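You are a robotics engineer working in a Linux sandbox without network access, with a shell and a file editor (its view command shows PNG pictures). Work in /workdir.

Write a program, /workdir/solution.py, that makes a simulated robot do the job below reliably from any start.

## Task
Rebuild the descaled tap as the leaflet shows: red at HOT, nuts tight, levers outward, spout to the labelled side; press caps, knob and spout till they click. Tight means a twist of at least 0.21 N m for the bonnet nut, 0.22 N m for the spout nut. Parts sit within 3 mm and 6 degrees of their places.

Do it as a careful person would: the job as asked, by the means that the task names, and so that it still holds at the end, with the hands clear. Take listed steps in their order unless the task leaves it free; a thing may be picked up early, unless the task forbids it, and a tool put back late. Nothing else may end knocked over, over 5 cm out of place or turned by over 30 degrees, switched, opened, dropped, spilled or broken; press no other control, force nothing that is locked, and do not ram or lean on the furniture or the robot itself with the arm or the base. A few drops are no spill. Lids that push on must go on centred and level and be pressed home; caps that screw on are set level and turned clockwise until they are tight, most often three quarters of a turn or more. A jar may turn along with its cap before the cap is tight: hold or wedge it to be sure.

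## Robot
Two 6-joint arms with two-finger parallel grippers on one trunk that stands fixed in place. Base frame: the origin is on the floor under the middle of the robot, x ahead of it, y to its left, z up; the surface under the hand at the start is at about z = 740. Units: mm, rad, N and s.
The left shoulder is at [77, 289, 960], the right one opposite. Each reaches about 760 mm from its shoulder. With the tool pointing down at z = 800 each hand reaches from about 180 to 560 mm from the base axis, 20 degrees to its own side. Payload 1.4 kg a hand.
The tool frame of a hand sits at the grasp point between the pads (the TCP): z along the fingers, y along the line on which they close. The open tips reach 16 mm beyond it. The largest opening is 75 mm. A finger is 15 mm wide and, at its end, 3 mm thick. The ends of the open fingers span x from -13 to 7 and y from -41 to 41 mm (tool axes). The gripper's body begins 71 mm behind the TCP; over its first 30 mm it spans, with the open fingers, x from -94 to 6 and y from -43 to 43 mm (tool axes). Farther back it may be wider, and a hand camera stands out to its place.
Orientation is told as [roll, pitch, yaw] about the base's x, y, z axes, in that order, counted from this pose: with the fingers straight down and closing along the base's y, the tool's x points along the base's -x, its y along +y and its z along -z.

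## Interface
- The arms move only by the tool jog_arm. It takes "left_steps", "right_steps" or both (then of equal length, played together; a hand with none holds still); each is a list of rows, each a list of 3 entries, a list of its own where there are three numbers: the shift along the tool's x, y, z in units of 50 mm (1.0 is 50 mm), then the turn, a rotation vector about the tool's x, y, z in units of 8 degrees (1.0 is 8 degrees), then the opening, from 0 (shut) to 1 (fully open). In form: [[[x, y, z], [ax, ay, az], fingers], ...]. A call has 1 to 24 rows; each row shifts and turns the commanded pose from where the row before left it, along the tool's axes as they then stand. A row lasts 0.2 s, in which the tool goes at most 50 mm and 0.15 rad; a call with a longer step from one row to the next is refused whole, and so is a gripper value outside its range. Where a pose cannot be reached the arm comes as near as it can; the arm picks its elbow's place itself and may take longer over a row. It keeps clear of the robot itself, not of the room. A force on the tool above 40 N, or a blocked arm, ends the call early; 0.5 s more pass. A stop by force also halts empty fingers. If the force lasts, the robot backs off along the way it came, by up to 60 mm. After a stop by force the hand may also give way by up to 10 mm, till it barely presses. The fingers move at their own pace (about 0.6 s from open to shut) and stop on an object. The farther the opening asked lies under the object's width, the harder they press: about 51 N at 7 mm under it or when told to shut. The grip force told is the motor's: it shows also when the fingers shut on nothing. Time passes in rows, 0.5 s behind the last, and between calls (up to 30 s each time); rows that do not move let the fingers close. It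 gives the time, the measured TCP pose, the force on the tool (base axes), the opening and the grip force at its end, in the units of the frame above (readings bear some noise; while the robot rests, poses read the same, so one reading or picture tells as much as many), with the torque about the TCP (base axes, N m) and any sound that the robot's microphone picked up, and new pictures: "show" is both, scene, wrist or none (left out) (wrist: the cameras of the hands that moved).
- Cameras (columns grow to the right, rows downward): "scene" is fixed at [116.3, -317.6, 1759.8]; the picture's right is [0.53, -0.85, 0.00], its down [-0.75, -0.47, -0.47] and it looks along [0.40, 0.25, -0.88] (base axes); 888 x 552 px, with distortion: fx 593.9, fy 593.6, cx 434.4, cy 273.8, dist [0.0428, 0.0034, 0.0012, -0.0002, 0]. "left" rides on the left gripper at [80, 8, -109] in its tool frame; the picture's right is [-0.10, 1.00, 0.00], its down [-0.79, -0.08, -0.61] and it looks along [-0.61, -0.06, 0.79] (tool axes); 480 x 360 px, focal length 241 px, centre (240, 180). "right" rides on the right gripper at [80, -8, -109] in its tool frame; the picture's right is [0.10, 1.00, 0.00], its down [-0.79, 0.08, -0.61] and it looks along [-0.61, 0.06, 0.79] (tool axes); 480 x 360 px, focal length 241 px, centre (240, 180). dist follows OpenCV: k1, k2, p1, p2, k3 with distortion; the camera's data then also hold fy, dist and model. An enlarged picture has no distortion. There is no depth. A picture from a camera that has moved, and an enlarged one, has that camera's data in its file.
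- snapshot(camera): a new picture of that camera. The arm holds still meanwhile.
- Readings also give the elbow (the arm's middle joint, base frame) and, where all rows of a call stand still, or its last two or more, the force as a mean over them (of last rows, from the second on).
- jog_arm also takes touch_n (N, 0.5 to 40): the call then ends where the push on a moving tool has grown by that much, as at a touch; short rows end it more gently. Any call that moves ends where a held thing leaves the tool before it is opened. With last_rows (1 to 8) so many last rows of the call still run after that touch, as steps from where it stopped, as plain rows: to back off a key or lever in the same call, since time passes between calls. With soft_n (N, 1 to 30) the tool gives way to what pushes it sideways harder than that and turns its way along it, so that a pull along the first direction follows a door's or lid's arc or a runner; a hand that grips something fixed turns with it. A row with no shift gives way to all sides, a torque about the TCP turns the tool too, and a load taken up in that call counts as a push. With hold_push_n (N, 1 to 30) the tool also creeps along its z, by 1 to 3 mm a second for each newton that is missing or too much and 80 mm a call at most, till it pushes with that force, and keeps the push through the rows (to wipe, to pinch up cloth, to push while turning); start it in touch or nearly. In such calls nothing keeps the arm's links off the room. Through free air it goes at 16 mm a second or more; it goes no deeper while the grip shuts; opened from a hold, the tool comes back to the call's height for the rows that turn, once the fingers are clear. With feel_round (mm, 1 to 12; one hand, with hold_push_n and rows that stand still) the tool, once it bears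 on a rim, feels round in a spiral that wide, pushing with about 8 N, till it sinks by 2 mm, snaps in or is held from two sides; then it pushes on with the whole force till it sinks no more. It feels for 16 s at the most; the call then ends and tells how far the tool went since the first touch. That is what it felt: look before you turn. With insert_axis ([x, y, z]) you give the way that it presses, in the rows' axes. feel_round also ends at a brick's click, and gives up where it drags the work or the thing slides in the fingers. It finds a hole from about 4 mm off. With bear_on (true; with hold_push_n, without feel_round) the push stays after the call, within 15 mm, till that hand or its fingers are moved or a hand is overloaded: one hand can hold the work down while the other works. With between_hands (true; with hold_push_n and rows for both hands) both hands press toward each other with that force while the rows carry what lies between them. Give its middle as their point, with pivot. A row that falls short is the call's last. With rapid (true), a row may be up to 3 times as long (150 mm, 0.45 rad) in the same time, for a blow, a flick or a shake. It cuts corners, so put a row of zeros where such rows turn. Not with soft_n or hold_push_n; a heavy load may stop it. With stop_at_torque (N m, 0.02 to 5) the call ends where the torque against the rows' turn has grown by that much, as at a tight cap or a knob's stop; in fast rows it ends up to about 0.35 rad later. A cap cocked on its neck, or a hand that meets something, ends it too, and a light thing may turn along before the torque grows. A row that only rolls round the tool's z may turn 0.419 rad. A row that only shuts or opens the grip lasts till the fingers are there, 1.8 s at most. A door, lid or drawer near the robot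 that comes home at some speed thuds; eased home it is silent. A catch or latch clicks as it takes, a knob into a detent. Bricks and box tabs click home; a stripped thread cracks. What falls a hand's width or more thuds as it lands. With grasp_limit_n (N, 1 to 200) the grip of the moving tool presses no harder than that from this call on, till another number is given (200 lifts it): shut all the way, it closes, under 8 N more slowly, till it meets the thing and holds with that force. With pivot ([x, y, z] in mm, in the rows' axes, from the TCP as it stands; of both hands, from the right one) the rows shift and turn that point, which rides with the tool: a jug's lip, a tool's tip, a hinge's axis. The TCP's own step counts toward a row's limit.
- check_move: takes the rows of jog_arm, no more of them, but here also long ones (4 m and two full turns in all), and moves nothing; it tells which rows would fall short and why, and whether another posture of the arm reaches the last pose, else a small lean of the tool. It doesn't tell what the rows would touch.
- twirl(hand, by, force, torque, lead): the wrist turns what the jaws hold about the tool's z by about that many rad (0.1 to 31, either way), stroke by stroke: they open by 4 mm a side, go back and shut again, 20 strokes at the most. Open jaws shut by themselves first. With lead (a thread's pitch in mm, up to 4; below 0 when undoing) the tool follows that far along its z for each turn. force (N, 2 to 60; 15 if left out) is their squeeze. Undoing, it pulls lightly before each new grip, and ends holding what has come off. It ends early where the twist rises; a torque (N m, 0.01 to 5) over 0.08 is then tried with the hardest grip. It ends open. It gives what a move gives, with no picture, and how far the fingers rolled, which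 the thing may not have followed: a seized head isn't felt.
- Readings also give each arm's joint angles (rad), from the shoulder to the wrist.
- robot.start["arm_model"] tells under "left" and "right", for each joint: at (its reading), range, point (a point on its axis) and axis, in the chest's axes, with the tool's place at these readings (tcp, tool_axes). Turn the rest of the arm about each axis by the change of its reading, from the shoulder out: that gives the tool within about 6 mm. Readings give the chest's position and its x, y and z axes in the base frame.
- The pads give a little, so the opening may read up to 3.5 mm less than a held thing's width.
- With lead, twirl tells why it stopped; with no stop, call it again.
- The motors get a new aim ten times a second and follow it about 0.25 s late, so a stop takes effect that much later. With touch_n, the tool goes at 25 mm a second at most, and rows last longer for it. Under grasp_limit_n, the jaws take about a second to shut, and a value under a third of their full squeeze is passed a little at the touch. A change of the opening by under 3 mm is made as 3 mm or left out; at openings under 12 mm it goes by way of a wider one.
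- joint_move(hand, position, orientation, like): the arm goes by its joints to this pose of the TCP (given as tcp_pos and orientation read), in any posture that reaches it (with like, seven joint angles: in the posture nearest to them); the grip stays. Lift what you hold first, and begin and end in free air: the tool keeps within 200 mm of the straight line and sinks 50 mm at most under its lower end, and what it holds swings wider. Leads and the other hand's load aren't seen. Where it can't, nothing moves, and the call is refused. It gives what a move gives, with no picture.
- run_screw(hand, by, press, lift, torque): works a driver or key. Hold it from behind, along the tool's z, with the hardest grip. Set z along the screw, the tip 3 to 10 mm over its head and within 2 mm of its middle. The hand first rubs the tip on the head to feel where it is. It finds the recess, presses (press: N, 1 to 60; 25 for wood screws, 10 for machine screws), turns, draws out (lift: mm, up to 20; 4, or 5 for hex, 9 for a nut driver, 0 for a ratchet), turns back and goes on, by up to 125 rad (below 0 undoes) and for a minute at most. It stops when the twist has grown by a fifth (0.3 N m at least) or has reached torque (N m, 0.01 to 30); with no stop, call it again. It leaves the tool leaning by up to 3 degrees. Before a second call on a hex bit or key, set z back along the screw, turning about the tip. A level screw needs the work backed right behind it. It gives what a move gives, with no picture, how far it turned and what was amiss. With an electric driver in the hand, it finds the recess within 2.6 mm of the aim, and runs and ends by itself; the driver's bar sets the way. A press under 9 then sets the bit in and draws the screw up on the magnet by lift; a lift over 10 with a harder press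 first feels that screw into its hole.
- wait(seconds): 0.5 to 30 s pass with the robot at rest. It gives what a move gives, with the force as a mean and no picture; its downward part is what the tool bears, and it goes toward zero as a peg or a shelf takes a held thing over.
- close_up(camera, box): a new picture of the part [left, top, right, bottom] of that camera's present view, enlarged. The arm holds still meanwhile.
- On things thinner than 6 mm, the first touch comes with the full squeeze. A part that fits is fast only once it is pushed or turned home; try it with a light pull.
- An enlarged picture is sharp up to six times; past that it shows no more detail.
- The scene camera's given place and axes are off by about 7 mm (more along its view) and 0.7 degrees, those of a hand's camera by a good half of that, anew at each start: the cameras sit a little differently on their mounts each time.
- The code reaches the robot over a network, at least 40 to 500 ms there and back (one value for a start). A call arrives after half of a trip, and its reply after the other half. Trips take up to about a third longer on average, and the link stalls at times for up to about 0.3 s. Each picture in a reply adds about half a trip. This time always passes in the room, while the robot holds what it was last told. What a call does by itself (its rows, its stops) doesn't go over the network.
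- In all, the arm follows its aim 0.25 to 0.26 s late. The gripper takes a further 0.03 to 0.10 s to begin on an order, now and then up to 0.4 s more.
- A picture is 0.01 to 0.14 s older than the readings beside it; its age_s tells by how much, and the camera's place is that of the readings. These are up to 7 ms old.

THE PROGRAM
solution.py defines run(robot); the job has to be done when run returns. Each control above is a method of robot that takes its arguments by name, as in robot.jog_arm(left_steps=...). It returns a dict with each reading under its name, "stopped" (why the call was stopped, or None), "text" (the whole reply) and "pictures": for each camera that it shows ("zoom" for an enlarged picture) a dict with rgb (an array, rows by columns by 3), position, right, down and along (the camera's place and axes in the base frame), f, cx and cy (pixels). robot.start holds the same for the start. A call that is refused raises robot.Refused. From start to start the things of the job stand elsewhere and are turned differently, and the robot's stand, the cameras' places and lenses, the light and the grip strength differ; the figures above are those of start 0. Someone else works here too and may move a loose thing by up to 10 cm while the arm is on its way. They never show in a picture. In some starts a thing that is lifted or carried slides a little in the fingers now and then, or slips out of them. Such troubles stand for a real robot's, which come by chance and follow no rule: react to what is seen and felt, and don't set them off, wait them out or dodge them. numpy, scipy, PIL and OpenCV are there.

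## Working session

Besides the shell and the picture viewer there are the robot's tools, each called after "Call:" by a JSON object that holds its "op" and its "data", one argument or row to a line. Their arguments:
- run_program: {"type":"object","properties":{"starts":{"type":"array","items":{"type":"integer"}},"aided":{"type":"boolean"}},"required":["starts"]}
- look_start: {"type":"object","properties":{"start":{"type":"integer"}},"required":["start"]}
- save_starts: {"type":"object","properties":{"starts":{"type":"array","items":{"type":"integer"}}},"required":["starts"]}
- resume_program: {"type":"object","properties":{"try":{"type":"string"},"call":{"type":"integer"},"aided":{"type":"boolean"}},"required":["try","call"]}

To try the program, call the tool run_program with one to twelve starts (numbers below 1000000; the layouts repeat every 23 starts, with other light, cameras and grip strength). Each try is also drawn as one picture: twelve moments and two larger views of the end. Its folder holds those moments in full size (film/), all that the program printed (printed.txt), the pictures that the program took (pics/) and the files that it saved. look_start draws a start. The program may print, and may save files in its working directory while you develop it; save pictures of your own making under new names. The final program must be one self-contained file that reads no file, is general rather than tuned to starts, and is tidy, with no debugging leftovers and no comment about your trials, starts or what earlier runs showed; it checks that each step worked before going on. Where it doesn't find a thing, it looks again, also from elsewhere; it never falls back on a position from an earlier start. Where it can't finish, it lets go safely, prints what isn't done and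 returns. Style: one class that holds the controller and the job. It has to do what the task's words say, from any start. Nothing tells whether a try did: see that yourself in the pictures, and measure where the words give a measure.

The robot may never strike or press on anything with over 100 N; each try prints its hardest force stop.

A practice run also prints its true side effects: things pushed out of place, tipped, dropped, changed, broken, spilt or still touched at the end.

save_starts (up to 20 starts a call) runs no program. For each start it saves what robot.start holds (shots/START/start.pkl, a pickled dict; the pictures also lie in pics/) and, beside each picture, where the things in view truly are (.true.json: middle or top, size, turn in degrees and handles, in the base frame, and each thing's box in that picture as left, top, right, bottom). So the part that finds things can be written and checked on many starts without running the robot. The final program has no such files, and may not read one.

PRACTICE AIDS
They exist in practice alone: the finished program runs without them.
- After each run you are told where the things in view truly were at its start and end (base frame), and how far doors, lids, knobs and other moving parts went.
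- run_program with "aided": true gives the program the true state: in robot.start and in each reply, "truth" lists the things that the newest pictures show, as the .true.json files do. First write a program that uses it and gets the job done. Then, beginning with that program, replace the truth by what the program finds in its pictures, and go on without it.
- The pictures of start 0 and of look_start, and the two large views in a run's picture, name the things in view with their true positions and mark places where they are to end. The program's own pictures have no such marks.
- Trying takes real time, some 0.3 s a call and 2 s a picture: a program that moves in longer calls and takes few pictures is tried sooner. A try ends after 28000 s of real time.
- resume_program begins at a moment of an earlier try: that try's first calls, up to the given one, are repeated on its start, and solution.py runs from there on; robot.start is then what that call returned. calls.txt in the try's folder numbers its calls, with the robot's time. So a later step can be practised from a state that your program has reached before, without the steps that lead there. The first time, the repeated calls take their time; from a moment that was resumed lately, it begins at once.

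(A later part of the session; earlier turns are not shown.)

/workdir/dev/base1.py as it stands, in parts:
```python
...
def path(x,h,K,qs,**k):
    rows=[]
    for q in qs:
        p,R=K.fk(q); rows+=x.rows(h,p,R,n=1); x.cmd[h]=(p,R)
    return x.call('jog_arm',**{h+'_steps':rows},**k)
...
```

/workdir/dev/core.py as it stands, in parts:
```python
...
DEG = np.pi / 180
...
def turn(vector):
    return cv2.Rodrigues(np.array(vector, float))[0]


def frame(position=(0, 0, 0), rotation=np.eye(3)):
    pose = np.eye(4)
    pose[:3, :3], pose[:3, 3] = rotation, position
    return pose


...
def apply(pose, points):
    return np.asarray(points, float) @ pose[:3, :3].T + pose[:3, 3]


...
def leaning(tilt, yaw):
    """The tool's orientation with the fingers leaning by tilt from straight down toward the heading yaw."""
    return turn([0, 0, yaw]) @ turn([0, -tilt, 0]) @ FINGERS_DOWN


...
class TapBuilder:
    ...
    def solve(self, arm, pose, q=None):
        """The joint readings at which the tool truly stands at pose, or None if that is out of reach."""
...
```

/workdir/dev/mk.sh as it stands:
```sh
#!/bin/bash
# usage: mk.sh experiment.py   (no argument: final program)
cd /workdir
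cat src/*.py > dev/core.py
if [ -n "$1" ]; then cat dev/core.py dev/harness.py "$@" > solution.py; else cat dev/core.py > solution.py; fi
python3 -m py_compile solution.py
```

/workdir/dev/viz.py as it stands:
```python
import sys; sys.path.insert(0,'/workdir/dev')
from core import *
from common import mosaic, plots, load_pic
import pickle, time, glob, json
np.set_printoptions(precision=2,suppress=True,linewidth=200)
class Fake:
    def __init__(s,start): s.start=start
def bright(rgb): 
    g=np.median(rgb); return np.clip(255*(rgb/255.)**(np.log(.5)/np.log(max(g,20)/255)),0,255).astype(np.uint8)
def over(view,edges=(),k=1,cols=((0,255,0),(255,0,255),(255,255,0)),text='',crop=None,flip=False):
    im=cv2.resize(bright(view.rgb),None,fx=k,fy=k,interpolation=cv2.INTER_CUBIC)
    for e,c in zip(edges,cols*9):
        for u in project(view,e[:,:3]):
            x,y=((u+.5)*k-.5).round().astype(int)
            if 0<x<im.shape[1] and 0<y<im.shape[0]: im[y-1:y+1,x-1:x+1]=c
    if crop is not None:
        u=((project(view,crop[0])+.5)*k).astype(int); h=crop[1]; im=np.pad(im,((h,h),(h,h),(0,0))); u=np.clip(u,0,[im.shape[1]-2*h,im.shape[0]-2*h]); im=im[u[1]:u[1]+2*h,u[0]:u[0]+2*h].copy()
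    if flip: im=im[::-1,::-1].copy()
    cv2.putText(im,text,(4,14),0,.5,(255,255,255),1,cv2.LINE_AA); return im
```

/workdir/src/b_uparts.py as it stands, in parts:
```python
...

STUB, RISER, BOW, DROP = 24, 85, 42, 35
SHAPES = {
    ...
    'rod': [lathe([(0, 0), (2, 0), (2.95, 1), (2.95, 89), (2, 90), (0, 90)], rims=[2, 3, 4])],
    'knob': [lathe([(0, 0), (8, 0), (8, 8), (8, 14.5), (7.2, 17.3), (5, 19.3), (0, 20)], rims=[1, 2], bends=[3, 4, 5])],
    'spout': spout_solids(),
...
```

View /workdir/m1.png

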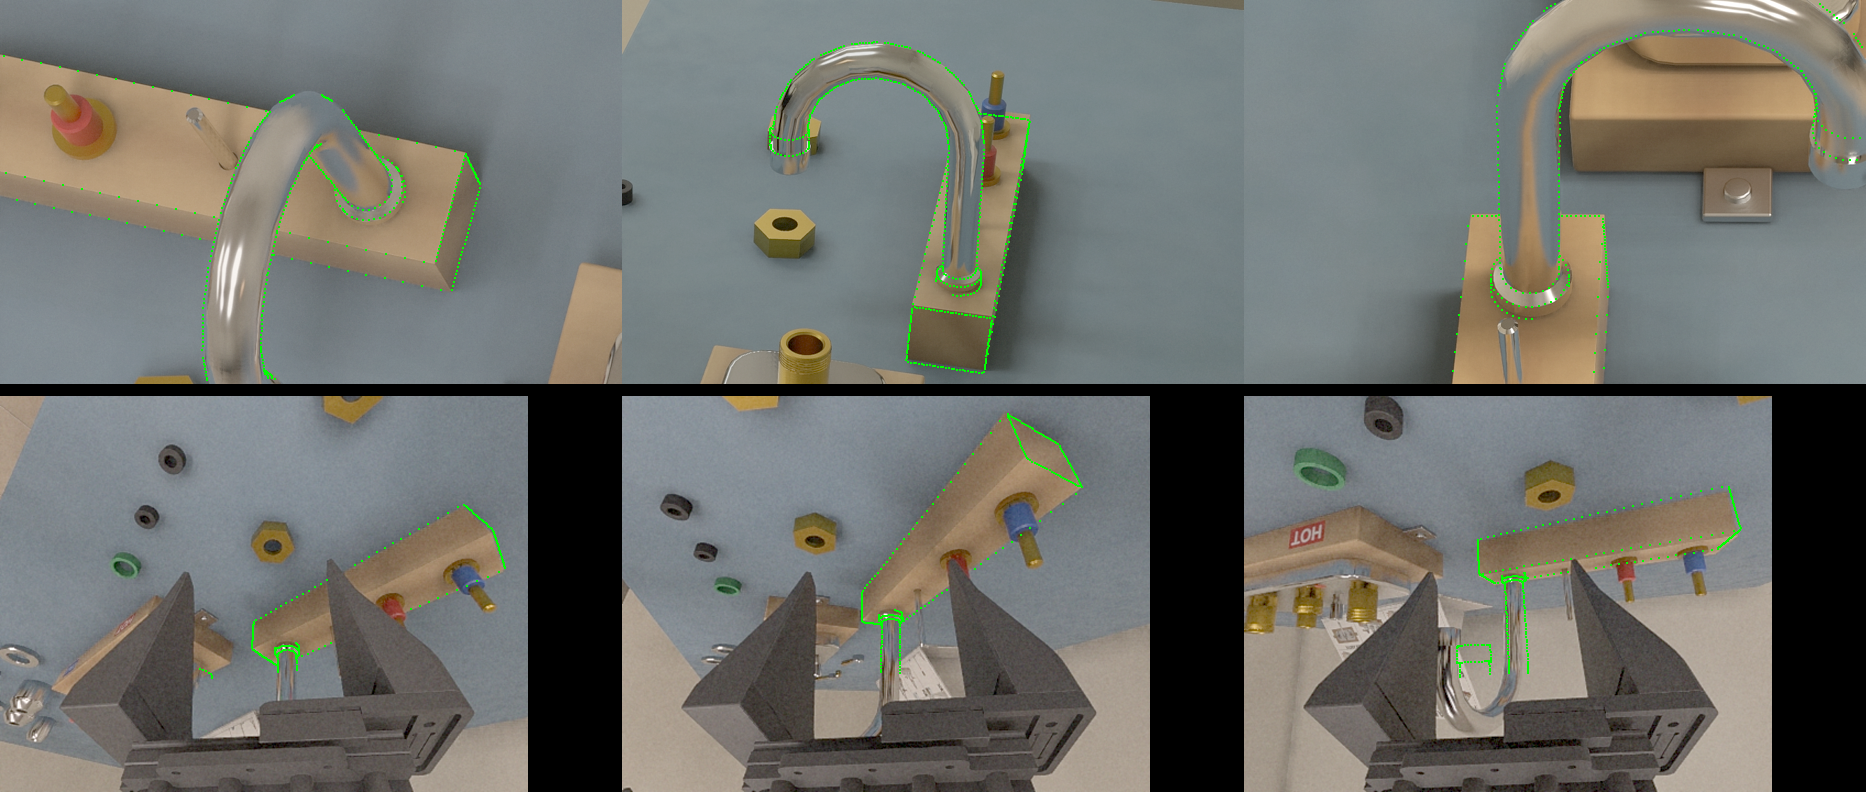

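```bash
cd /workdir && sed -i 's/STUB, RISER, BOW, DROP = 24, 85, 42, 35/STUB, RISER, BOW, DROP = 24, 88, 48, 20/' src/b_uparts.py && sed -i "s/(0, 0), (8, 0), (8, 8), (8, 14.5), (7.2, 17.3), (5, 19.3), (0, 20)/(0, 0), (7.2, 0), (7.2, 7), (7.2, 13), (6.5, 15.4), (4.5, 17.2), (0, 17.8)/" src/b_uparts.py && dev/mk.sh exp/lib.py exp/e2.py && python3 - <<'E'
import sys; sys.path.insert(0,'dev')
from viz import *
for st in range(12):
    s=pickle.load(open(f'shots/{st}/start.pkl','rb')); b=TapBuilder(Fake(s)); T=[]
    for f in glob.glob(f'shots/{st}/pics/*.true.json'):
        j=json.load(open(f)); T+=j if isinstance(j,list) else j.get('things',j)
    if st==0: print([t for t in T if t['name']=='tap lever'][:1])
    seen=set()
    for t in T:
        if t['name']!='tap lever' or tuple(t['centre']) in seen: continue
        seen.add(tuple(t['centre'])); yaw=[v for k,v in t.items() if 'turn' in k or 'yaw' in k][0]
        P=frame([*t['centre'][:2],740],turn([0,0,yaw*DEG]))@frame([-26.5,0,0]); out=[]
        for rel in(45,135,55,125):
            for tilt in range(0,56,3):
                if b.solve(b.right,frame(P[:3,3]+[0,0,18],leaning(tilt*DEG,(yaw+rel)*DEG))) is not None: break
            out.append(tilt)
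        best=None
        for side in range(0,50,3):
            for flip in(0,180):
                for tilt in (0,15,-15,30):
                    R=P[:3,:3]@turn([side*DEG,0,0])@leaning(tilt*DEG,flip*DEG)
                    if best is None and b.solve(b.right,frame(apply(P,[26,0,20]),R)) is not None: best=(side,flip,tilt)
        print(st,P[:2,3].round(),yaw,out,best)
E
```

```text
[{'name': 'tap lever', 'centre': [586.0, -317.0, 746.0], 'size': [78.0, 25.0, 13.0], 'yaw': -84.0, 'tilt': 0, 'foot_top_z': [740.0, 753.0], 'box': [549, 325, 591, 349]}]
0 [ 583. -291.] -84.0 [9, 9, 9, 9] (0, 0, 15)
0 [ 619. -413.] -103.0 [27, 24, 24, 24] (12, 0, 0)
1 [ 660. -255.] -60.0 [30, 54, 30, 51] (12, 180, -15)
1 [ 628. -374.] -102.0 [27, 24, 24, 24] (12, 0, 0)
2 [ 649. -276.] -110.0 [54, 27, 39, 27] (6, 0, -15)
2 [ 588. -443.] -95.0 [18, 18, 15, 18] (3, 0, 30)
3 [ 629. -247.] -88.0 [27, 24, 24, 24] (12, 0, 0)
3 [ 697. -342.] -109.0 [54, 42, 54, 39] (24, 0, 0)
4 [ 662. -209.] -107.0 [54, 33, 54, 30] (9, 0, -15)
4 [ 663. -426.] -127.0 [54, 33, 54, 33] (12, 0, -15)
5 [ 621. -296.] -115.0 [39, 21, 27, 18] (0, 0, -15)
5 [ 609. -432.] -119.0 [30, 21, 24, 21] (6, 0, 0)
6 [ 588. -252.] -53.0 [12, 12, 12, 12] (0, 0, 30)
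6 [ 690. -395.] -102.0 [54, 48, 45, 42] (27, 0, 0)
7 [ 584. -278.] -96.0 [9, 9, 9, 9] (0, 0, 0)
7 [ 634. -386.] -90.0 [27, 33, 24, 27] (12, 0, 30)
8 [ 600. -238.] -114.0 [27, 15, 21, 15] (0, 0, -15)
8 [ 637. -395.] -71.0 [24, 54, 24, 45] (9, 0, 30)
9 [ 608. -262.] -114.0 [30, 18, 21, 15] (0, 0, 0)
9 [ 647. -436.] -128.0 [54, 30, 51, 30] (9, 0, -15)
10 [ 621. -229.] -107.0 [39, 21, 30, 21] (0, 0, -15)
10 [ 585. -363.] -93.0 [12, 12, 12, 12] (0, 0, 15)
11 [ 641. -228.] -112.0 [54, 24, 45, 24] (3, 0, -15)
11 [ 648. -408.] -119.0 [54, 30, 39, 30] (12, 0, 0)
```

```bash
cd /workdir && ls && wc -l src/*.py dev/*.py exp/*.py && cat dev/mk.sh && cat src/a_head.py
```

```text
__pycache__
dev
exp
m.png
m1.png
m2.png
m3.png
pics
runs
shots
solution.py
src
start0
    67 src/a_head.py
   230 src/b_solids.py
    21 src/b_tap.py
    34 src/b_uparts.py
    30 src/c_const.py
   188 src/m_motion.py
    78 src/n_see.py
    53 dev/ba.py
    36 dev/base0.py
    80 dev/base1.py
    42 dev/common.py
   648 dev/core.py
    38 dev/g1.py
    80 dev/g2.py
    35 dev/g3.py
    15 dev/g4.py
    21 dev/harness.py
    22 dev/k1.py
    25 dev/k2.py
    27 dev/kin.py
    85 dev/shape.py
    11 dev/t1.py
    16 dev/t2.py
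    15 dev/t3.py
    17 dev/t4.py
    14 dev/t5.py
    14 dev/t6.py
    21 dev/t7.py
     6 dev/v1.py
    19 dev/viz.py
    25 exp/e1.py
    21 exp/e2.py
    24 exp/lib.py
  2058 total
#!/bin/bash
# usage: mk.sh experiment.py   (no argument: final program)
cd /workdir
cat src/*.py > dev/core.py
if [ -n "$1" ]; then cat dev/core.py dev/harness.py "$@" > solution.py; else cat dev/core.py > solution.py; fi
python3 -m py_compile solution.py
"""Rebuilds the basin tap, part by part, in the order of its leaflet.

Lengths are in mm, angles in rad.  Poses are 4 x 4 matrices.  A small motion is six numbers: a shift, then a rotation
vector about a given point.
"""
from types import SimpleNamespace as Record

import cv2
import numpy as np
from scipy.optimize import least_squares
from scipy.spatial.transform import Rotation

DEG = np.pi / 180
UP = np.array([0.0, 0.0, 1.0])
FINGERS_DOWN = np.diag([-1.0, 1.0, -1.0])
JOINTS = [0, 1, 3, 4, 5, 6]


# ---------------------------------------------------------------------------------------------------------------- poses

def turn(vector):
    return cv2.Rodrigues(np.array(vector, float))[0]


def frame(position=(0, 0, 0), rotation=np.eye(3)):
    pose = np.eye(4)
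    pose[:3, :3], pose[:3, 3] = rotation, position
    return pose


def inverse(pose):
    return frame(-pose[:3, :3].T @ pose[:3, 3], pose[:3, :3].T)


def apply(pose, points):
    return np.asarray(points, float) @ pose[:3, :3].T + pose[:3, 3]


def shifted(pose, by):
    return frame(pose[:3, 3] + by, pose[:3, :3])


def motion(step, pivot):
    rotation = turn(step[3:])
    return frame(pivot + step[:3] - rotation @ pivot, rotation)


def difference(start, end):
    return np.r_[end[:3, 3] - start[:3, 3], Rotation.from_matrix(end[:3, :3] @ start[:3, :3].T).as_rotvec()]


def leaning(tilt, yaw):
    """The tool's orientation with the fingers leaning by tilt from straight down toward the heading yaw."""
    return turn([0, 0, yaw]) @ turn([0, -tilt, 0]) @ FINGERS_DOWN


def wrap(angle, period=2 * np.pi):
    return (angle + period / 2) % period - period / 2


def unit(vectors):
    return vectors / np.maximum(np.linalg.norm(vectors, axis=-1, keepdims=True), 1e-9)


def norm(vector):
    return float(np.linalg.norm(vector))
```

```bash
cd /workdir && cat src/b_solids.py src/b_tap.py src/b_uparts.py
```

```text
# --------------------------------------------------------------------------------------------------------------- solids
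# A solid tells which of its edges may show from an eye point (as points and tangents), and which points lie inside it.

def segment(start, end, spacing=2.0):
    start, end = np.array(start, float), np.array(end, float)
    count = int(np.clip(norm(end - start) / spacing, 2, 30))
    points = start + (np.arange(count)[:, None] + 0.5) / count * (end - start)
    return np.hstack([points, np.tile(unit(end - start), (count, 1))])


def circle(radius, z):
    count = int(np.clip(3 * radius, 20, 56))
    angles = (np.arange(count) + 0.5) * 2 * np.pi / count
    c, s = np.cos(angles), np.sin(angles)
    return np.column_stack([radius * c, radius * s, np.full(count, z), -s, c, np.zeros(count)])


def lathe(profile, pose=np.eye(4), sides=0, rims=None, bends=()):
    """A body of revolution.  The (r, z) profile runs up the outside; with sides, its widest part is a prism.  Of its
    corners, the rims always show as edges and the bends only as outline."""
    profile = np.array(profile, float)
    widest, low, high = profile[:, 0].max(), profile[:, 1].min(), profile[:, 1].max()
    section = np.zeros((int(10 * (high - low)) + 5, int(10 * widest) + 5), np.uint8)
    cv2.fillPoly(section, [np.round(10 * (profile - [0, low]) + [0, 2]).astype(np.int32)], 1)
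    section = cv2.erode(section, np.ones((3, 3), np.uint8)) > 0
    angles = (np.arange(sides + 1) + 0.5) * 2 * np.pi / max(sides, 1)
    corners = np.column_stack([np.cos(angles), np.sin(angles)]) * widest / np.cos(np.pi / max(sides, 3))
    fixed = [np.zeros((0, 6))]
    for r, z in profile if rims is None else profile[rims]:
        if sides and r == widest:
            fixed += [segment([*a, z], [*b, z]) for a, b in zip(corners, corners[1:])]
        elif r > 0:
            fixed.append(circle(r, z))
    walls = [(a, b) for a, b in zip(profile, profile[1:]) if b[1] - a[1] > 2]

    def edges(eye):
        found = list(fixed)
        for i in bends:
            ring = circle(*profile[i])
            ray = eye - ring[:, :3]
            outward = (ray[:, :2] * ring[:, :2]).sum(1) / profile[i, 0]
            below, above = (dz * outward - dr * ray[:, 2] for dr, dz in np.diff(profile[i - 1:i + 2], axis=0))
            found.append(ring[below * above < 0])
        for (r0, z0), (r1, z1) in walls:
            if sides and r0 == r1 == widest:
                found += [segment([*a, z0], [*a, z1]) for a in corners[1:]]
                continue
            cosine = (r0 + (r1 - r0) / (z1 - z0) * (eye[2] - z0)) / max(np.hypot(*eye[:2]), 1e-6)
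            for sign in (1, -1) if abs(cosine) < 0.95 else ():
                angle = np.arctan2(eye[1], eye[0]) + sign * np.arccos(cosine)
                way = np.array([np.cos(angle), np.sin(angle)])
                found.append(segment([*(r0 * way), z0], [*(r1 * way), z1], 1.5))
        return np.vstack(found)

    def inside(p):
        r = np.hypot(p[..., 0], p[..., 1])
        if sides:
            flat = r * np.cos(wrap(np.arctan2(p[..., 1], p[..., 0]), 2 * np.pi / sides))
            r = np.maximum(flat, np.minimum(r, widest - 1))
        return section[np.clip(10 * (p[..., 2] - low) + 2.5, 0, len(section) - 1).astype(int),
                       np.minimum(10 * r + 0.5, section.shape[1] - 1).astype(int)]

    reach = 1.16 * widest
    return Record(pose=pose, edges=edges, inside=inside, low=np.array([-reach, -reach, low]),
                  high=np.array([reach, reach, high]))


def rod(start, end, radius):
    """A cylinder of which only the flanks show."""
    way = np.array(end, float) - start
    rotation = Rotation.align_vectors([way], [UP])[0].as_matrix()
    return lathe([(0, 0), (radius, 0), (radius, norm(way)), (0, norm(way))], frame(start, rotation), rims=[])


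def block(low, high, lines=()):
    """A box that hides what is behind it, and shows the given lines."""
    low, high = np.array(low, float), np.array(high, float)
    fixed = np.vstack([np.zeros((0, 6))] + [segment(a, b, 4) for a, b in lines])
    return Record(pose=np.eye(4), edges=lambda eye: fixed, low=low, high=high,
                  inside=lambda p: ((p > low + 0.1) & (p < high - 0.1)).all(-1))


def board(x, y, z, rounding):
    """A board with rounded edges that lies on the table."""
    half, middle = np.array([x, y, z / 2]) - rounding, np.array([0, 0, z / 2])
    solids = []
    for along, first, second in np.eye(3), np.eye(3)[[1, 2, 0]], np.eye(3)[[2, 0, 1]]:
        solids.append(block(middle - half - rounding * along, middle + half + rounding * along))
        for corner in first + second, first - second, second - first, -first - second:
            solids.append(rod(middle + half * (corner - along), middle + half * (corner + along), rounding))
    return solids


def fingers(width):
    """The gripper at an opening, in the tool's frame."""
    def thickness(z):
        return np.interp(z, [-60, -13, 16], [27, 8, 2.3])

    def inside(p):
        x, y, z = p[..., 0], np.abs(p[..., 1]) - width / 2, p[..., 2]
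        return (x < 8) & (x > 0.925 * (z - 16) - 7) & (z < 17) & (y > 0.2) & (y < thickness(z) + 1.5)

    return [Record(pose=np.eye(4), edges=None, inside=inside, low=np.array([-80, low, -62]),
                   high=np.array([8, low + 30, 17])) for low in (width / 2, -width / 2 - 30)
            ] + [block([-94, -70, -100], [14, 70, -62])]


def hidden(points, eye, bodies):
    """Which points the bodies hide from the eye."""
    result = np.zeros(len(points), bool)
    for body in bodies:
        for solid in body.solids:
            local = inverse(body.pose @ solid.pose)
            start = apply(local, points)
            ray = apply(local, eye) - start
            ray[np.abs(ray) < 1e-9] = 1e-9
            a, b = (solid.low - start) / ray, (solid.high - start) / ray
            near, far = np.maximum(np.minimum(a, b).max(1), 0), np.minimum(np.maximum(a, b).min(1), 1)
            hit = np.flatnonzero((near < far) & ~result)
            if len(hit):
                steps = near[hit, None] + (far - near)[hit, None] * np.linspace(0.02, 0.98, 32)
                result[hit] = solid.inside(start[hit, None] + ray[hit, None] * steps[..., None]).any(1)
    return result


# ------------------------------------------------------------------------------------------------------------- pictures

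def project(view, points):
    local = (points - view.pose[:3, 3]) @ view.pose[:3, :3]
    return local[..., :2] / np.maximum(local[..., 2:], 1) * view.f + view.centre


def in_picture(view, pixels, margin=3):
    return ((pixels > margin) & (pixels < np.array(view.image.shape[1::-1]) - 1 - margin)).all(-1)


def pixels_per_mm(view, point):
    return view.f / max((point - view.pose[:3, 3]) @ view.pose[:3, 2], 1)


def normals(view, edges):
    along = project(view, edges[:, :3] + 0.1 * edges[:, 3:]) - project(view, edges[:, :3])
    return unit(along[:, ::-1] * [1, -1])


def move_edges(pose, edges):
    return np.hstack([apply(pose, edges[:, :3]), edges[:, 3:] @ pose[:3, :3].T])


def outline(view, bodies, others=()):
    """The edges of the bodies that show in a view, when the other bodies stand there too."""
    eye, edges = view.pose[:3, 3], []
    for body in bodies:
        for solid in body.solids:
            pose = body.pose @ solid.pose
            edges.append(move_edges(pose, solid.edges(apply(inverse(pose), eye))))
    edges = np.vstack(edges)
    edges = edges[in_picture(view, project(view, edges[:, :3]))]
    return edges[~hidden(edges[:, :3], eye, [*bodies, *others])]


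def edge_maps(view, blur):
    """How much each pixel looks like an edge, for eight directions of its normal."""
    blur = max(1.0, round(2 * blur) / 2)
    if blur not in view.maps:
        gx, gy = (cv2.Sobel(view.image, cv2.CV_32F, *way) / 8 for way in ((1, 0), (0, 1)))
        across = [np.linalg.norm(gx * np.cos(a) + gy * np.sin(a), axis=2) for a in np.arange(8, dtype='f') * np.pi / 8]
        maps = [np.maximum(across[i] - 1.5 * across[(i + 4) % 8] - 0.5, 0) for i in range(8)]
        view.maps[blur] = np.stack([cv2.GaussianBlur(m / (m + 3), (0, 0), blur) for m in maps]) * np.hypot(1, blur / 1.5)
    return view.maps[blur]


def rate(view, edges, motions, blur):
    """How well the edges match the picture after each of the motions."""
    maps = edge_maps(view, blur)
    normal = normals(view, edges)
    direction = np.round(np.arctan2(normal[:, 1], normal[:, 0]) / np.pi * 8).astype(int) % 8
    moved = edges[:, :3] @ motions[:, :3, :3].transpose(0, 2, 1) + motions[:, None, :3, 3]
    pixels = np.clip(project(view, moved) + 0.5, 0, [maps.shape[2] - 1, maps.shape[1] - 1]).astype(int)
    return maps[direction, pixels[..., 1], pixels[..., 0]].mean(1)


def nearest_edges(view, pixels, normal, reach):
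    """Looks along each normal for a strong edge close by.  Returns the offsets and strengths."""
    offsets = np.arange(-reach - 1, reach + 1.01, 0.5)
    profile = 0
    for aside in (-1.5, 0, 1.5):
        at = (pixels[:, None] + normal[:, None] * offsets[:, None] + aside * normal[:, None, ::-1] * [1, -1]).astype('f')
        profile = profile + cv2.remap(view.image, at[..., 0], at[..., 1], cv2.INTER_CUBIC, borderMode=cv2.BORDER_REPLICATE)
    slope = np.linalg.norm(profile[:, 2:] - profile[:, :-2], axis=2) / 3
    before, middle, after, offsets = slope[:, :-2], slope[:, 1:-1], slope[:, 2:], offsets[2:-2]
    merit = (middle >= before) & (middle > after) & (middle > 1.2)
    merit = merit * np.sqrt(middle) * np.exp(-0.5 * (offsets / (0.6 * reach)) ** 2)
    best = np.arange(len(pixels)), merit.argmax(1)
    a, b, c = before[best], middle[best], after[best]
    return offsets[best[1]] + 0.25 * (a - c) / np.minimum(a - 2 * b + c, -1e-6), b * (merit[best] > 0)


def align(sights, pivot, spread, reaches, start=np.eye(4)):
    """Finds the rigid motion that lays edges onto their pictures.  sights are (view, edges); spread is how far each of
    the six numbers of the motion may be expected to go.  Returns the motion, its information and the matched share."""
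    prior, moved, share = np.diag(1 / np.square(spread)), start, 0.0
    information = prior
    sights = [(view, edges) for view, edges in sights if len(edges)]
    for reach in reaches if sights else ():
        matches = []
        for view, edges in sights:
            now = move_edges(moved, edges)
            pixels, normal = project(view, now[:, :3]), normals(view, now)
            offset, strength = nearest_edges(view, pixels, normal, reach * view.grain)
            matches.append((view, edges[:, :3], normal, pixels + normal * offset[:, None], strength / (strength + 3)))
        for _ in range(4):
            step = difference(frame(pivot), moved @ frame(pivot))
            information, pull, hits = prior.copy(), -prior @ step, []
            for view, points, normal, seen, trust in matches:
                points = apply(moved, points)
                pixels, depth = project(view, points), (points - view.pose[:3, 3]) @ view.pose[:3, 2]
                error = ((seen - pixels) * normal).sum(1) / view.grain
                slope = np.column_stack([normal * view.f, -((pixels - view.centre) * normal).sum(1)])
                slope = slope @ view.pose[:3, :3].T / (depth[:, None] * view.grain)
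                jacobian = np.hstack([slope, np.cross(points - apply(moved, pivot), slope)])
                weight = trust / (1 + (3.5 * error / reach) ** 2) / (0.5 * reach) ** 2
                information += jacobian.T @ (jacobian * weight[:, None])
                pull += jacobian.T @ (weight * error)
                hits.append((np.abs(error) < 0.8) & (trust > 0))
            moved = motion(np.linalg.solve(information, pull), apply(moved, pivot)) @ moved
            share = float(np.concatenate(hits).mean())
    return moved, information, share


# --------------------------------------------------------------------------------------------------------------- models
# The tap's frame stands on the table under the middle post, with -x toward the labels.

SIDE_POST = 76.0
GUIDE = 33.0


def tap_solids():
    solids = board(58, 130, 30.3, 2.5) + [block([-42, -95, 30], [42, 95, 49.5])]
    for side in (1, -1):
        corners = [(-58.1, side * y, z) for y, z in ((56, 9.7), (96, 9.7), (96, 23.7), (56, 23.7), (56, 9.7))]
        solids += [block([0, 0, 0], [1, 1, 1], zip(corners, corners[1:])),
                   lathe([(0, 49), (4.2, 49), (4.2, 50), (0, 50)], frame([-32, side * 61, 0]), rims=[2]),
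                   lathe([(0, 50), (12.8, 50), (12.8, 79.6), (12.6, 80), (9.9, 80), (8.7, 78.9), (8.7, 58), (0, 58)],
                         frame([0, side * SIDE_POST, 0]), rims=[3, 5])]
    return solids + [
        lathe([(0, 50), (12.8, 50), (12.8, 66), (8.8, 66), (8.8, 79.3), (8.3, 80), (6, 80), (5.05, 79), (5.05, 58), (0, 58)],
              rims=[2, 4, 7]),
        lathe([(0, 50), (6.75, 50), (6.75, 68), (4, 68), (3.15, 67.2), (3.15, 50)], frame([GUIDE, 0, 0]), rims=[2, 4])]


def spout_solids():
    solids = [lathe([(0, 0), (3.7, 0), (4.7, 1), (4.7, STUB), (12.4, STUB), (12.4, STUB + 6), (9.3, STUB + 9),
                     (9.3, STUB + RISER), (0, STUB + RISER)], rims=[1, 2, 4, 5, 6])]
    angles = np.linspace(0, np.pi, 11)
    bow = np.column_stack([BOW * (1 - np.cos(angles)), 0 * angles, STUB + RISER + BOW * np.sin(angles)])
    solids += [rod(a, b, 9.3) for a, b in zip(bow, bow[1:])]
    return solids + [lathe([(0, -DROP), (10.5, -DROP), (10.5, 10 - DROP), (9.3, 10 - DROP), (9.3, 0), (0, 0)], frame(bow[-1]),
                           rims=[1, 2])]

STUB, RISER, BOW, DROP = 24, 88, 48, 20
SHAPES = {
    'ring': [lathe([(14.3, 0), (24, 0), (24.45, 0.45), (24.45, 6.9), (23.5, 8), (14.3, 8), (13.55, 7.1), (13.55, 0.8)],
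                   rims=[2, 3, 4, 5, 6, 7])],
    'washer': [lathe([(3.5, 0), (7.8, 0), (8.25, 0.45), (8.25, 9.55), (7.8, 10), (4.3, 10), (3.5, 9.2)], rims=[2, 3, 6],
                     bends=[4])],
    'seal': [lathe([(9.9, 0), (12, 0), (12.45, 0.45), (12.45, 9.55), (12, 10), (9.9, 10), (9.2, 9.3), (9.2, 0.7)],
                   rims=[2, 3, 6, 7], bends=[4])],
    'cartridge': [lathe([(0, 0), (6.5, 0), (7.5, 1), (7.5, 14), (11.45, 14), (11.45, 18), (7.5, 18), (7.5, 33), (6.5, 34),
                         (3.9, 34), (3.9, 53), (2.9, 54), (0, 54)], rims=[2, 4, 5, 6, 7, 9, 10, 11], bends=[8])],
    'bonnet nut': [lathe([(13.2, 0), (16, 0), (16, 14), (7.83, 14), (7.83, 10), (13.2, 10)], sides=6, rims=[1, 2, 3])],
    'spout nut': [lathe([(13.2, 0), (17.9, 0), (17.9, 28), (13.2, 40), (6.8, 40), (5.55, 38.5), (5.55, 30), (13.2, 22)],
                        rims=[1, 3, 4, 5])],
    'bell': [lathe([(21, 0), (23.45, 0), (23.45, 25), (22.3, 30), (19, 36.5), (13.5, 42), (7.95, 42), (7.95, 39), (21, 27)],
                   rims=[1, 5, 6], bends=[2, 3, 4])],
    'lever': [lathe([(4.2, 0), (12, 0), (12.5, 0.5), (12.5, 12.5), (12, 13), (5.1, 13), (4.2, 12.1)], rims=[2, 3, 5, 6]),
              lathe([(0, 12), (3.8, 12), (6.2, 56), (5.4, 62), (2.3, 65.3), (0, 65.3)],
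                    frame([0, 0, 7], turn([0, np.pi / 2, 0])), rims=[4], bends=[2, 3])],
    'cap': [lathe([(0, 0), (8.95, 0), (8.95, 7.2), (8.05, 10.25), (4.5, 11.6), (0, 12)], rims=[1, 2, 3], bends=[4])],
    'rod': [lathe([(0, 0), (2, 0), (2.95, 1), (2.95, 89), (2, 90), (0, 90)], rims=[2, 3, 4])],
    'knob': [lathe([(0, 0), (7.2, 0), (7.2, 7), (7.2, 13), (6.5, 15.4), (4.5, 17.2), (0, 17.8)], rims=[1, 2], bends=[3, 4, 5])],
    'spout': spout_solids(),
}
```

```bash
cd /workdir && cat src/c_const.py src/m_motion.py src/n_see.py
```

```text
# The joints: how far each trails its aim (moving up, moving down), its play, and how it answers a short kick.
LAG = np.array([[6, 30, 12, 22, 18, 15], [-6, -37, -25, -22, -18, -15]]) / 1000
BACKLASH = np.array([3, 1.5, 0, 1, 4, 2.2]) / 1000
KICK = np.array([[9, 12, 2, 8, 8, 4], [9, 12, 2, 8, 8, 4]]) / 1000
PULSE_YIELD = np.array([0.3, 0.6, 0.5, 0.44, 0.33, 0.37])
LONGEST_PULSE = np.array([12, 20, 20, 20, 15, 15]) / 1000
SCATTER = np.array([0.6, 2.0, 1.2, 0.8, 0.6, 0.6]) / 1000
STRAIGHTEST_ELBOW = 0.5

# How far an arm's joint zeros, base and camera may be off, and what a calibrated arm still misses.
CALIBRATION_SPREAD = np.r_[[0.03] * 6, 7, 7, 1.5, 0.002, 0.002, 0.01, 2.5, 2.5, 2.5, [0.005] * 3]
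MODEL_ERROR = np.array([0.8, 0.8, 0.8, 0.004, 0.004, 0.004])


class Setback(Exception):
    """A step did not work as planned."""


class TapBuilder:
    def __init__(self, robot):
        self.robot, self.heard = robot, ''
        self.scene_camera = self.camera_pose(robot.start['pictures']['scene'])
        self.arms = self.left, self.right = self.make_arm('left'), self.make_arm('right')

    @staticmethod
    def camera_pose(picture):
        axes = np.array([picture['right'], picture['down'], picture['along']]).T
        return frame(picture['position'], Rotation.from_matrix(axes).as_matrix())

    # ------------------------------------------------------------------------------------------------------ kinematics

    def make_arm(self, name):
        start = self.robot.start
        model = start['arm_model'][name]
        chest = frame(start['chest position'], np.array(start['chest axes']).T)
        tool = Rotation.from_matrix(np.array(model['tool_axes']).T).as_matrix()
        arm = Record(name=name, side=1 if name == 'left' else -1, at=np.array(model['at'])[JOINTS],
                     limits=np.array(model['range'])[JOINTS], points=apply(chest, np.array(model['point'])[JOINTS]),
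                     axes=unit(np.array(model['axis'])[JOINTS] @ chest[:3, :3].T), home=chest @ frame(model['tcp'], tool),
                     base=np.eye(4), zero=np.zeros(6), slack=np.zeros(6), lag=LAG.copy(), kick=KICK.copy(),
                     opening=75.0, sightings=[], fit=np.zeros(18), held=None, in_step=False)
        arm.q, arm.aim = arm.at.copy(), arm.at.copy()
        self.read(arm, start)
        arm.mount = inverse(arm.reading) @ self.camera_pose(start['pictures'][name])
        arm.given_mount = arm.mount.copy()
        return arm

    @staticmethod
    def forward(arm, q):
        """The tool's pose and Jacobian at the joint angles q."""
        rotation, shift, points, axes = np.eye(3), np.zeros(3), [], []
        for point, axis, angle in zip(arm.points, arm.axes, q - arm.at):
            points.append(rotation @ point + shift)
            axes.append(rotation @ axis)
            rotation = rotation @ turn(axis * angle)
            shift = points[-1] - rotation @ point
        pose, axes = frame(shift, rotation) @ arm.home, np.array(axes)
        return pose, np.vstack([np.cross(axes, pose[:3, 3] - points).T, axes.T])

    def solve(self, arm, pose, q=None):
        """The joint readings at which the tool truly stands at pose, or None if that is out of reach."""
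        goal, weight = inverse(arm.base) @ pose, np.array([1, 1, 1, 200, 200, 200])
        if q is None:
            offset = goal[:3, 3] - arm.points[0]
            q = np.array([np.arctan2(offset[1], offset[0]), 0.8, 1.2, 0.9, 1.57, 0.0])
        q = q + arm.zero
        low, high = arm.limits[:, 0] + 0.08, arm.limits[:, 1] - 0.08
        low[2] = STRAIGHTEST_ELBOW
        for _ in range(25):
            now, jacobian = self.forward(arm, q)
            error = difference(now, goal) * weight
            if norm(error) < 0.02:
                return q - arm.zero
            step = np.linalg.lstsq(jacobian * weight[:, None], error, rcond=None)[0]
            q = np.clip(q + step / max(1, 2.5 * np.abs(step).max()), low, high)
        return None

    def tool(self, arm, q=None):
        """Where the tool truly is, now or at the joint readings q."""
        return arm.base @ self.forward(arm, arm.zero + (arm.q + arm.slack if q is None else q))[0]

    def jacobian(self, arm, point, q=None):
        """How a point that rides with the tool moves, and how the tool turns, with each joint."""
        pose, jacobian = self.forward(arm, arm.zero + (arm.q if q is None else q))
        jacobian = np.kron(np.eye(2), arm.base[:3, :3]) @ jacobian
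        jacobian[:3] += np.cross(jacobian[3:].T, point - (arm.base @ pose)[:3, 3]).T
        return jacobian

    # ---------------------------------------------------------------------------------------------------------- motion

    def read(self, arm, reply):
        rotation = Rotation.from_euler('xyz', reply[arm.name + '_orientation']).as_matrix() @ FINGERS_DOWN
        arm.reading = frame(reply[arm.name + '_tcp_pos'], rotation)
        arm.width, arm.grip = reply[arm.name + '_width'], reply[arm.name + '_grasp_force']
        arm.force = np.array(reply[arm.name + '_contact_force'])
        q = np.array(reply[arm.name + '_joint angles'])[JOINTS]
        pose, jacobian = self.forward(arm, q)
        weight = np.array([3, 3, 3, 1000, 1000, 1000])
        q += np.linalg.lstsq(np.vstack([jacobian * weight[:, None], 1400 * np.eye(6)]),
                             np.r_[difference(pose, arm.reading) * weight, np.zeros(6)], rcond=None)[0]
        arm.slack = np.clip(arm.slack - (q - arm.q), -BACKLASH, BACKLASH)
        arm.q = q

    def call(self, control, **arguments):
        reply = getattr(self.robot, control)(**arguments)
        if 'left_tcp_pos' in reply:
            for arm in self.arms:
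                self.read(arm, reply)
        self.heard += reply.get('text', '')
        return reply

    def synchronise(self, arm):
        """Gives the arm an absolute command, so that the aim of its motors is known again."""
        pose = self.forward(arm, arm.q)[0]
        orientation = Rotation.from_matrix(pose[:3, :3] @ FINGERS_DOWN).as_euler('xyz')
        arm.aim = arm.q.copy()
        self.call('joint_move', hand=arm.name, position=pose[:3, 3].tolist(), orientation=orientation.tolist())
        arm.in_step = True

    def send(self, arm, aims, **options):
        """Plays joint aims as rows.  Returns why the robot stopped, or None."""
        rows, row_aims, aim, pose = [], [], arm.aim, self.forward(arm, arm.aim)[0]
        for goal in aims:
            step = difference(pose, self.forward(arm, goal)[0])
            pieces = int(max(norm(step[:3]) / 48, norm(step[3:]) / 0.14)) + 1
            for piece in range(1, pieces + 1):
                row_aims.append(aim + (goal - aim) * piece / pieces)
                after = self.forward(arm, row_aims[-1])[0]
                step = difference(np.eye(4), inverse(pose) @ after)
                rows.append([(step[:3] / 50).tolist(), (step[3:] / (8 * DEG)).tolist(), arm.opening / 75])
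                pose = after
            aim = goal
        calls = -(-len(rows) // 24)
        for batch in np.array_split(np.arange(len(rows)), calls):
            reply = self.call('jog_arm', **{arm.name + '_steps': [rows[i] for i in batch]}, **options)
            arm.aim = row_aims[batch[-1]]
            if reply['stopped']:
                arm.aim, arm.in_step = arm.q.copy(), False
                return reply['stopped']
        return None

    @staticmethod
    def led(arm, q, travel):
        """The aim that brings the joints to q against their friction when they move the way of travel."""
        middle, half = arm.lag.mean(0), (arm.lag[0] - arm.lag[1]) / 2
        return q + middle + half * np.clip(travel / 0.001, -1, 1)

    def follow(self, arm, path, **options):
        """Moves along a path of joint readings, and learns from its end how far each joint trails its aim."""
        path = np.array(path)
        travel = np.diff(np.vstack([arm.q, path]), axis=0)
        aims = [self.led(arm, q, way) for q, way in zip(path, travel)]
        before = arm.q
        stopped = self.send(arm, aims + aims[-1:], **options)
        if not stopped:
            for j in np.flatnonzero((np.abs(travel[-1]) > 0.002) & ((arm.q - before) * np.sign(travel[-1]) > 0.03)):
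                way = int(travel[-1, j] < 0)
                arm.lag[way, j] += 0.5 * np.clip(arm.aim[j] - arm.q[j] - arm.lag[way, j], -0.015, 0.015)
        return stopped

    def line(self, arm, start, end, stride, q):
        """Joint readings along a straight line between two poses of the tool."""
        step = difference(start, end)
        count = int(max(norm(step[:3]), 250 * norm(step[3:])) / stride) + 1
        path = []
        for i in range(1, count + 1):
            q = self.solve(arm, motion(step * i / count, start[:3, 3]) @ start, q)
            if q is None:
                raise Setback('a pose is out of reach')
            path.append(q)
        return path

    def move(self, arm, pose, stride=20, **options):
        return self.follow(arm, self.line(arm, self.tool(arm), pose, stride, arm.q), **options)

    def pulse(self, arm, step):
        """Moves the joints by a few mrad each with one short kick, as they would stick and jump under a steady aim."""
        joints, sign = np.arange(6), np.sign(step) * (np.abs(step) > 0.0006)
        way, rest = (step < 0).astype(int), self.led(arm, arm.q, 0 * step)
        size = np.minimum(np.abs(step), LONGEST_PULSE)
        kick = sign * ((arm.lag[0] - arm.lag[1]) / 2 + arm.kick[way, joints] + size / PULSE_YIELD)
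        before, after = arm.q, rest + sign * size
        self.send(arm, [rest, rest, rest + kick, after, after])
        gone = sign * (arm.q - before)
        change = np.where(gone < 0.0004, np.maximum(size, 0.0012), 0.6 * (size - gone)) / PULSE_YIELD
        arm.kick[way, joints] += np.abs(sign) * np.clip(change, -0.008, 0.008)

    def settle(self, arm, pose, tolerance=(0.7, 0.7, 0.7), angle=1.0 * DEG, point=None, tries=25):
        """Brings a point of the tool (else the TCP) to within tolerance of its place at pose."""
        point = np.zeros(3) if point is None else point
        scale = np.r_[tolerance, [angle] * 3]
        for _ in range(tries):
            now = self.tool(arm) @ frame(point)
            error = difference(now, pose @ frame(point)) / scale
            if np.abs(error).max() < 1:
                return True
            jacobian = self.jacobian(arm, now[:3, 3]) / scale[:, None]
            self.pulse(arm, self.best_step(jacobian, error))
        return False

    @staticmethod
    def best_step(jacobian, error):
        """The joint step that is likely to leave the least error, given that every joint that moves also scatters."""
        best, least = None, np.inf
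        reach = np.linalg.norm(jacobian, axis=0)
        for choice in range(1, 64):
            used = np.array([choice >> j & 1 for j in range(6)], bool)
            step = np.zeros(6)
            step[used] = np.linalg.lstsq(np.vstack([jacobian[:, used], np.diag(0.25 * reach[used])]),
                                         np.r_[error, np.zeros(used.sum())], rcond=None)[0]
            if np.abs(step[used]).min() < 0.0006:
                continue
            cost = norm(error - jacobian @ step) ** 2 + norm(reach * np.hypot(0.25 * step, SCATTER * used)) ** 2
            if cost < least:
                best, least = step, cost
        return np.zeros(6) if best is None else best

    # ---------------------------------------------------------------------------------------------------------- seeing

    @staticmethod
    def make_view(picture, pose):
        rgb = picture['rgb']
        if 'dist' in picture:
            given, plain = (np.array([[picture['f'], 0, picture['cx'] - 0.5], [0, fy, picture['cy'] - 0.5], [0, 0, 1]])
                            for fy in (picture.get('fy', picture['f']), picture['f']))
            rgb = cv2.undistort(rgb, given, np.array(picture['dist'], float), None, plain)
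        image = cv2.GaussianBlur(rgb.astype('f'), (0, 0), 0.8)
        image = 130 * ((image + 8) / (np.median(image) + 8)) ** 0.7
        return Record(rgb=rgb, image=image.astype('f'), pose=pose, f=picture['f'], maps={}, grain=1.0,
                      centre=np.array([picture['cx'], picture['cy']]) - 0.5)

    def camera(self, arm):
        return self.scene_camera if arm is None else self.tool(arm) @ arm.mount

    def look(self, arm=None, at=None, span=0.0):
        """A picture from a hand's camera, or the scene's: all of it, or span mm round a point."""
        name = arm.name if arm else 'scene'
        if at is None:
            return self.make_view(self.call('snapshot', camera=name)['pictures'][name], self.camera(arm))
        lens = self.robot.start['pictures'][name]
        size = np.array(lens['rgb'].shape[1::-1])
        whole = Record(pose=self.camera(arm), f=lens['f'], centre=np.array([lens['cx'], lens['cy']]))
        half = size * np.clip(span * pixels_per_mm(whole, at) / size[1], 1 / 6, 1) / 2
        middle = np.clip(project(whole, at), half, size - half)
        box = np.round(np.r_[middle - half, middle + half]).astype(int).tolist()
        view = self.make_view(self.call('close_up', camera=name, box=box)['pictures']['zoom'], whole.pose)
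        view.grain = np.sqrt(view.f / lens['f'])
        return view

    def in_the_way(self, arm):
        """The gripper and what it holds, as bodies."""
        return [Record(pose=self.tool(arm), solids=fingers(arm.width))] if arm else []

    def locate_camera(self, arm, view, rough=False):
        """Corrects a view's pose by the tap in its picture.  Returns the information gained, or None."""
        pivot, before = apply(view.pose, [0, 0, 150]), view.pose
        edges = outline(view, [self.tap], self.in_the_way(arm))
        if len(edges) < 60:
            return None
        spread, moved = np.array([3, 3, 3, 0.015, 0.015, 0.015]), np.eye(4)
        if rough:
            steps = np.arange(-9, 9.1, 0.6) * DEG
            turns = np.stack(np.meshgrid(steps, steps, steps[1::2]), -1).reshape(-1, 3) @ before[:3, :3].T
            motions = np.tile(np.eye(4), (len(turns), 1, 1))
            motions[:, :3, :3] = Rotation.from_rotvec(turns).as_matrix()
            motions[:, :3, 3] = before[:3, 3] - motions[:, :3, :3] @ before[:3, 3]
            moved, spread = motions[rate(view, edges[::2], motions, 2.5).argmax()], 6 * spread
        moved = align([(view, edges)], pivot, spread, (10, 8, 6, 4) if rough else (6, 4), moved)[0]
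        view.pose = inverse(moved) @ before
        edges = outline(view, [self.tap], self.in_the_way(arm))
        moved, information, share = align([(view, edges)], pivot, spread, (3, 2, 1.5))
        view.pose, view.share = inverse(moved) @ view.pose, share
        if share < 0.55:
            view.pose = before
            return None
        return information

    def calibrate(self, arm, view, information):
        """Adds a sighting of the tap, and refits the arm's base, joint zeros and camera to all of them."""
        root = np.linalg.cholesky(np.linalg.inv(np.linalg.inv(information) + np.diag(np.square(MODEL_ERROR)))).T
        arm.sightings = arm.sightings[:8] + arm.sightings[8:][-15:] + [(arm.q + arm.slack, view.pose, root)]
        ahead = frame([0, 0, 150])

        def adopt(x):
            arm.zero, arm.base = x[:6], motion(x[6:12], arm.points[0])
            arm.mount = motion(x[12:], np.zeros(3)) @ arm.given_mount

        def misfit(scaled):
            adopt(scaled * CALIBRATION_SPREAD)
            return np.concatenate([scaled] + [root @ difference(self.tool(arm, q) @ arm.mount @ ahead, seen @ ahead)
                                              for q, seen, root in arm.sightings])

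        arm.fit = least_squares(misfit, arm.fit, loss='soft_l1', f_scale=2.0, max_nfev=8).x
        adopt(arm.fit * CALIBRATION_SPREAD)
```

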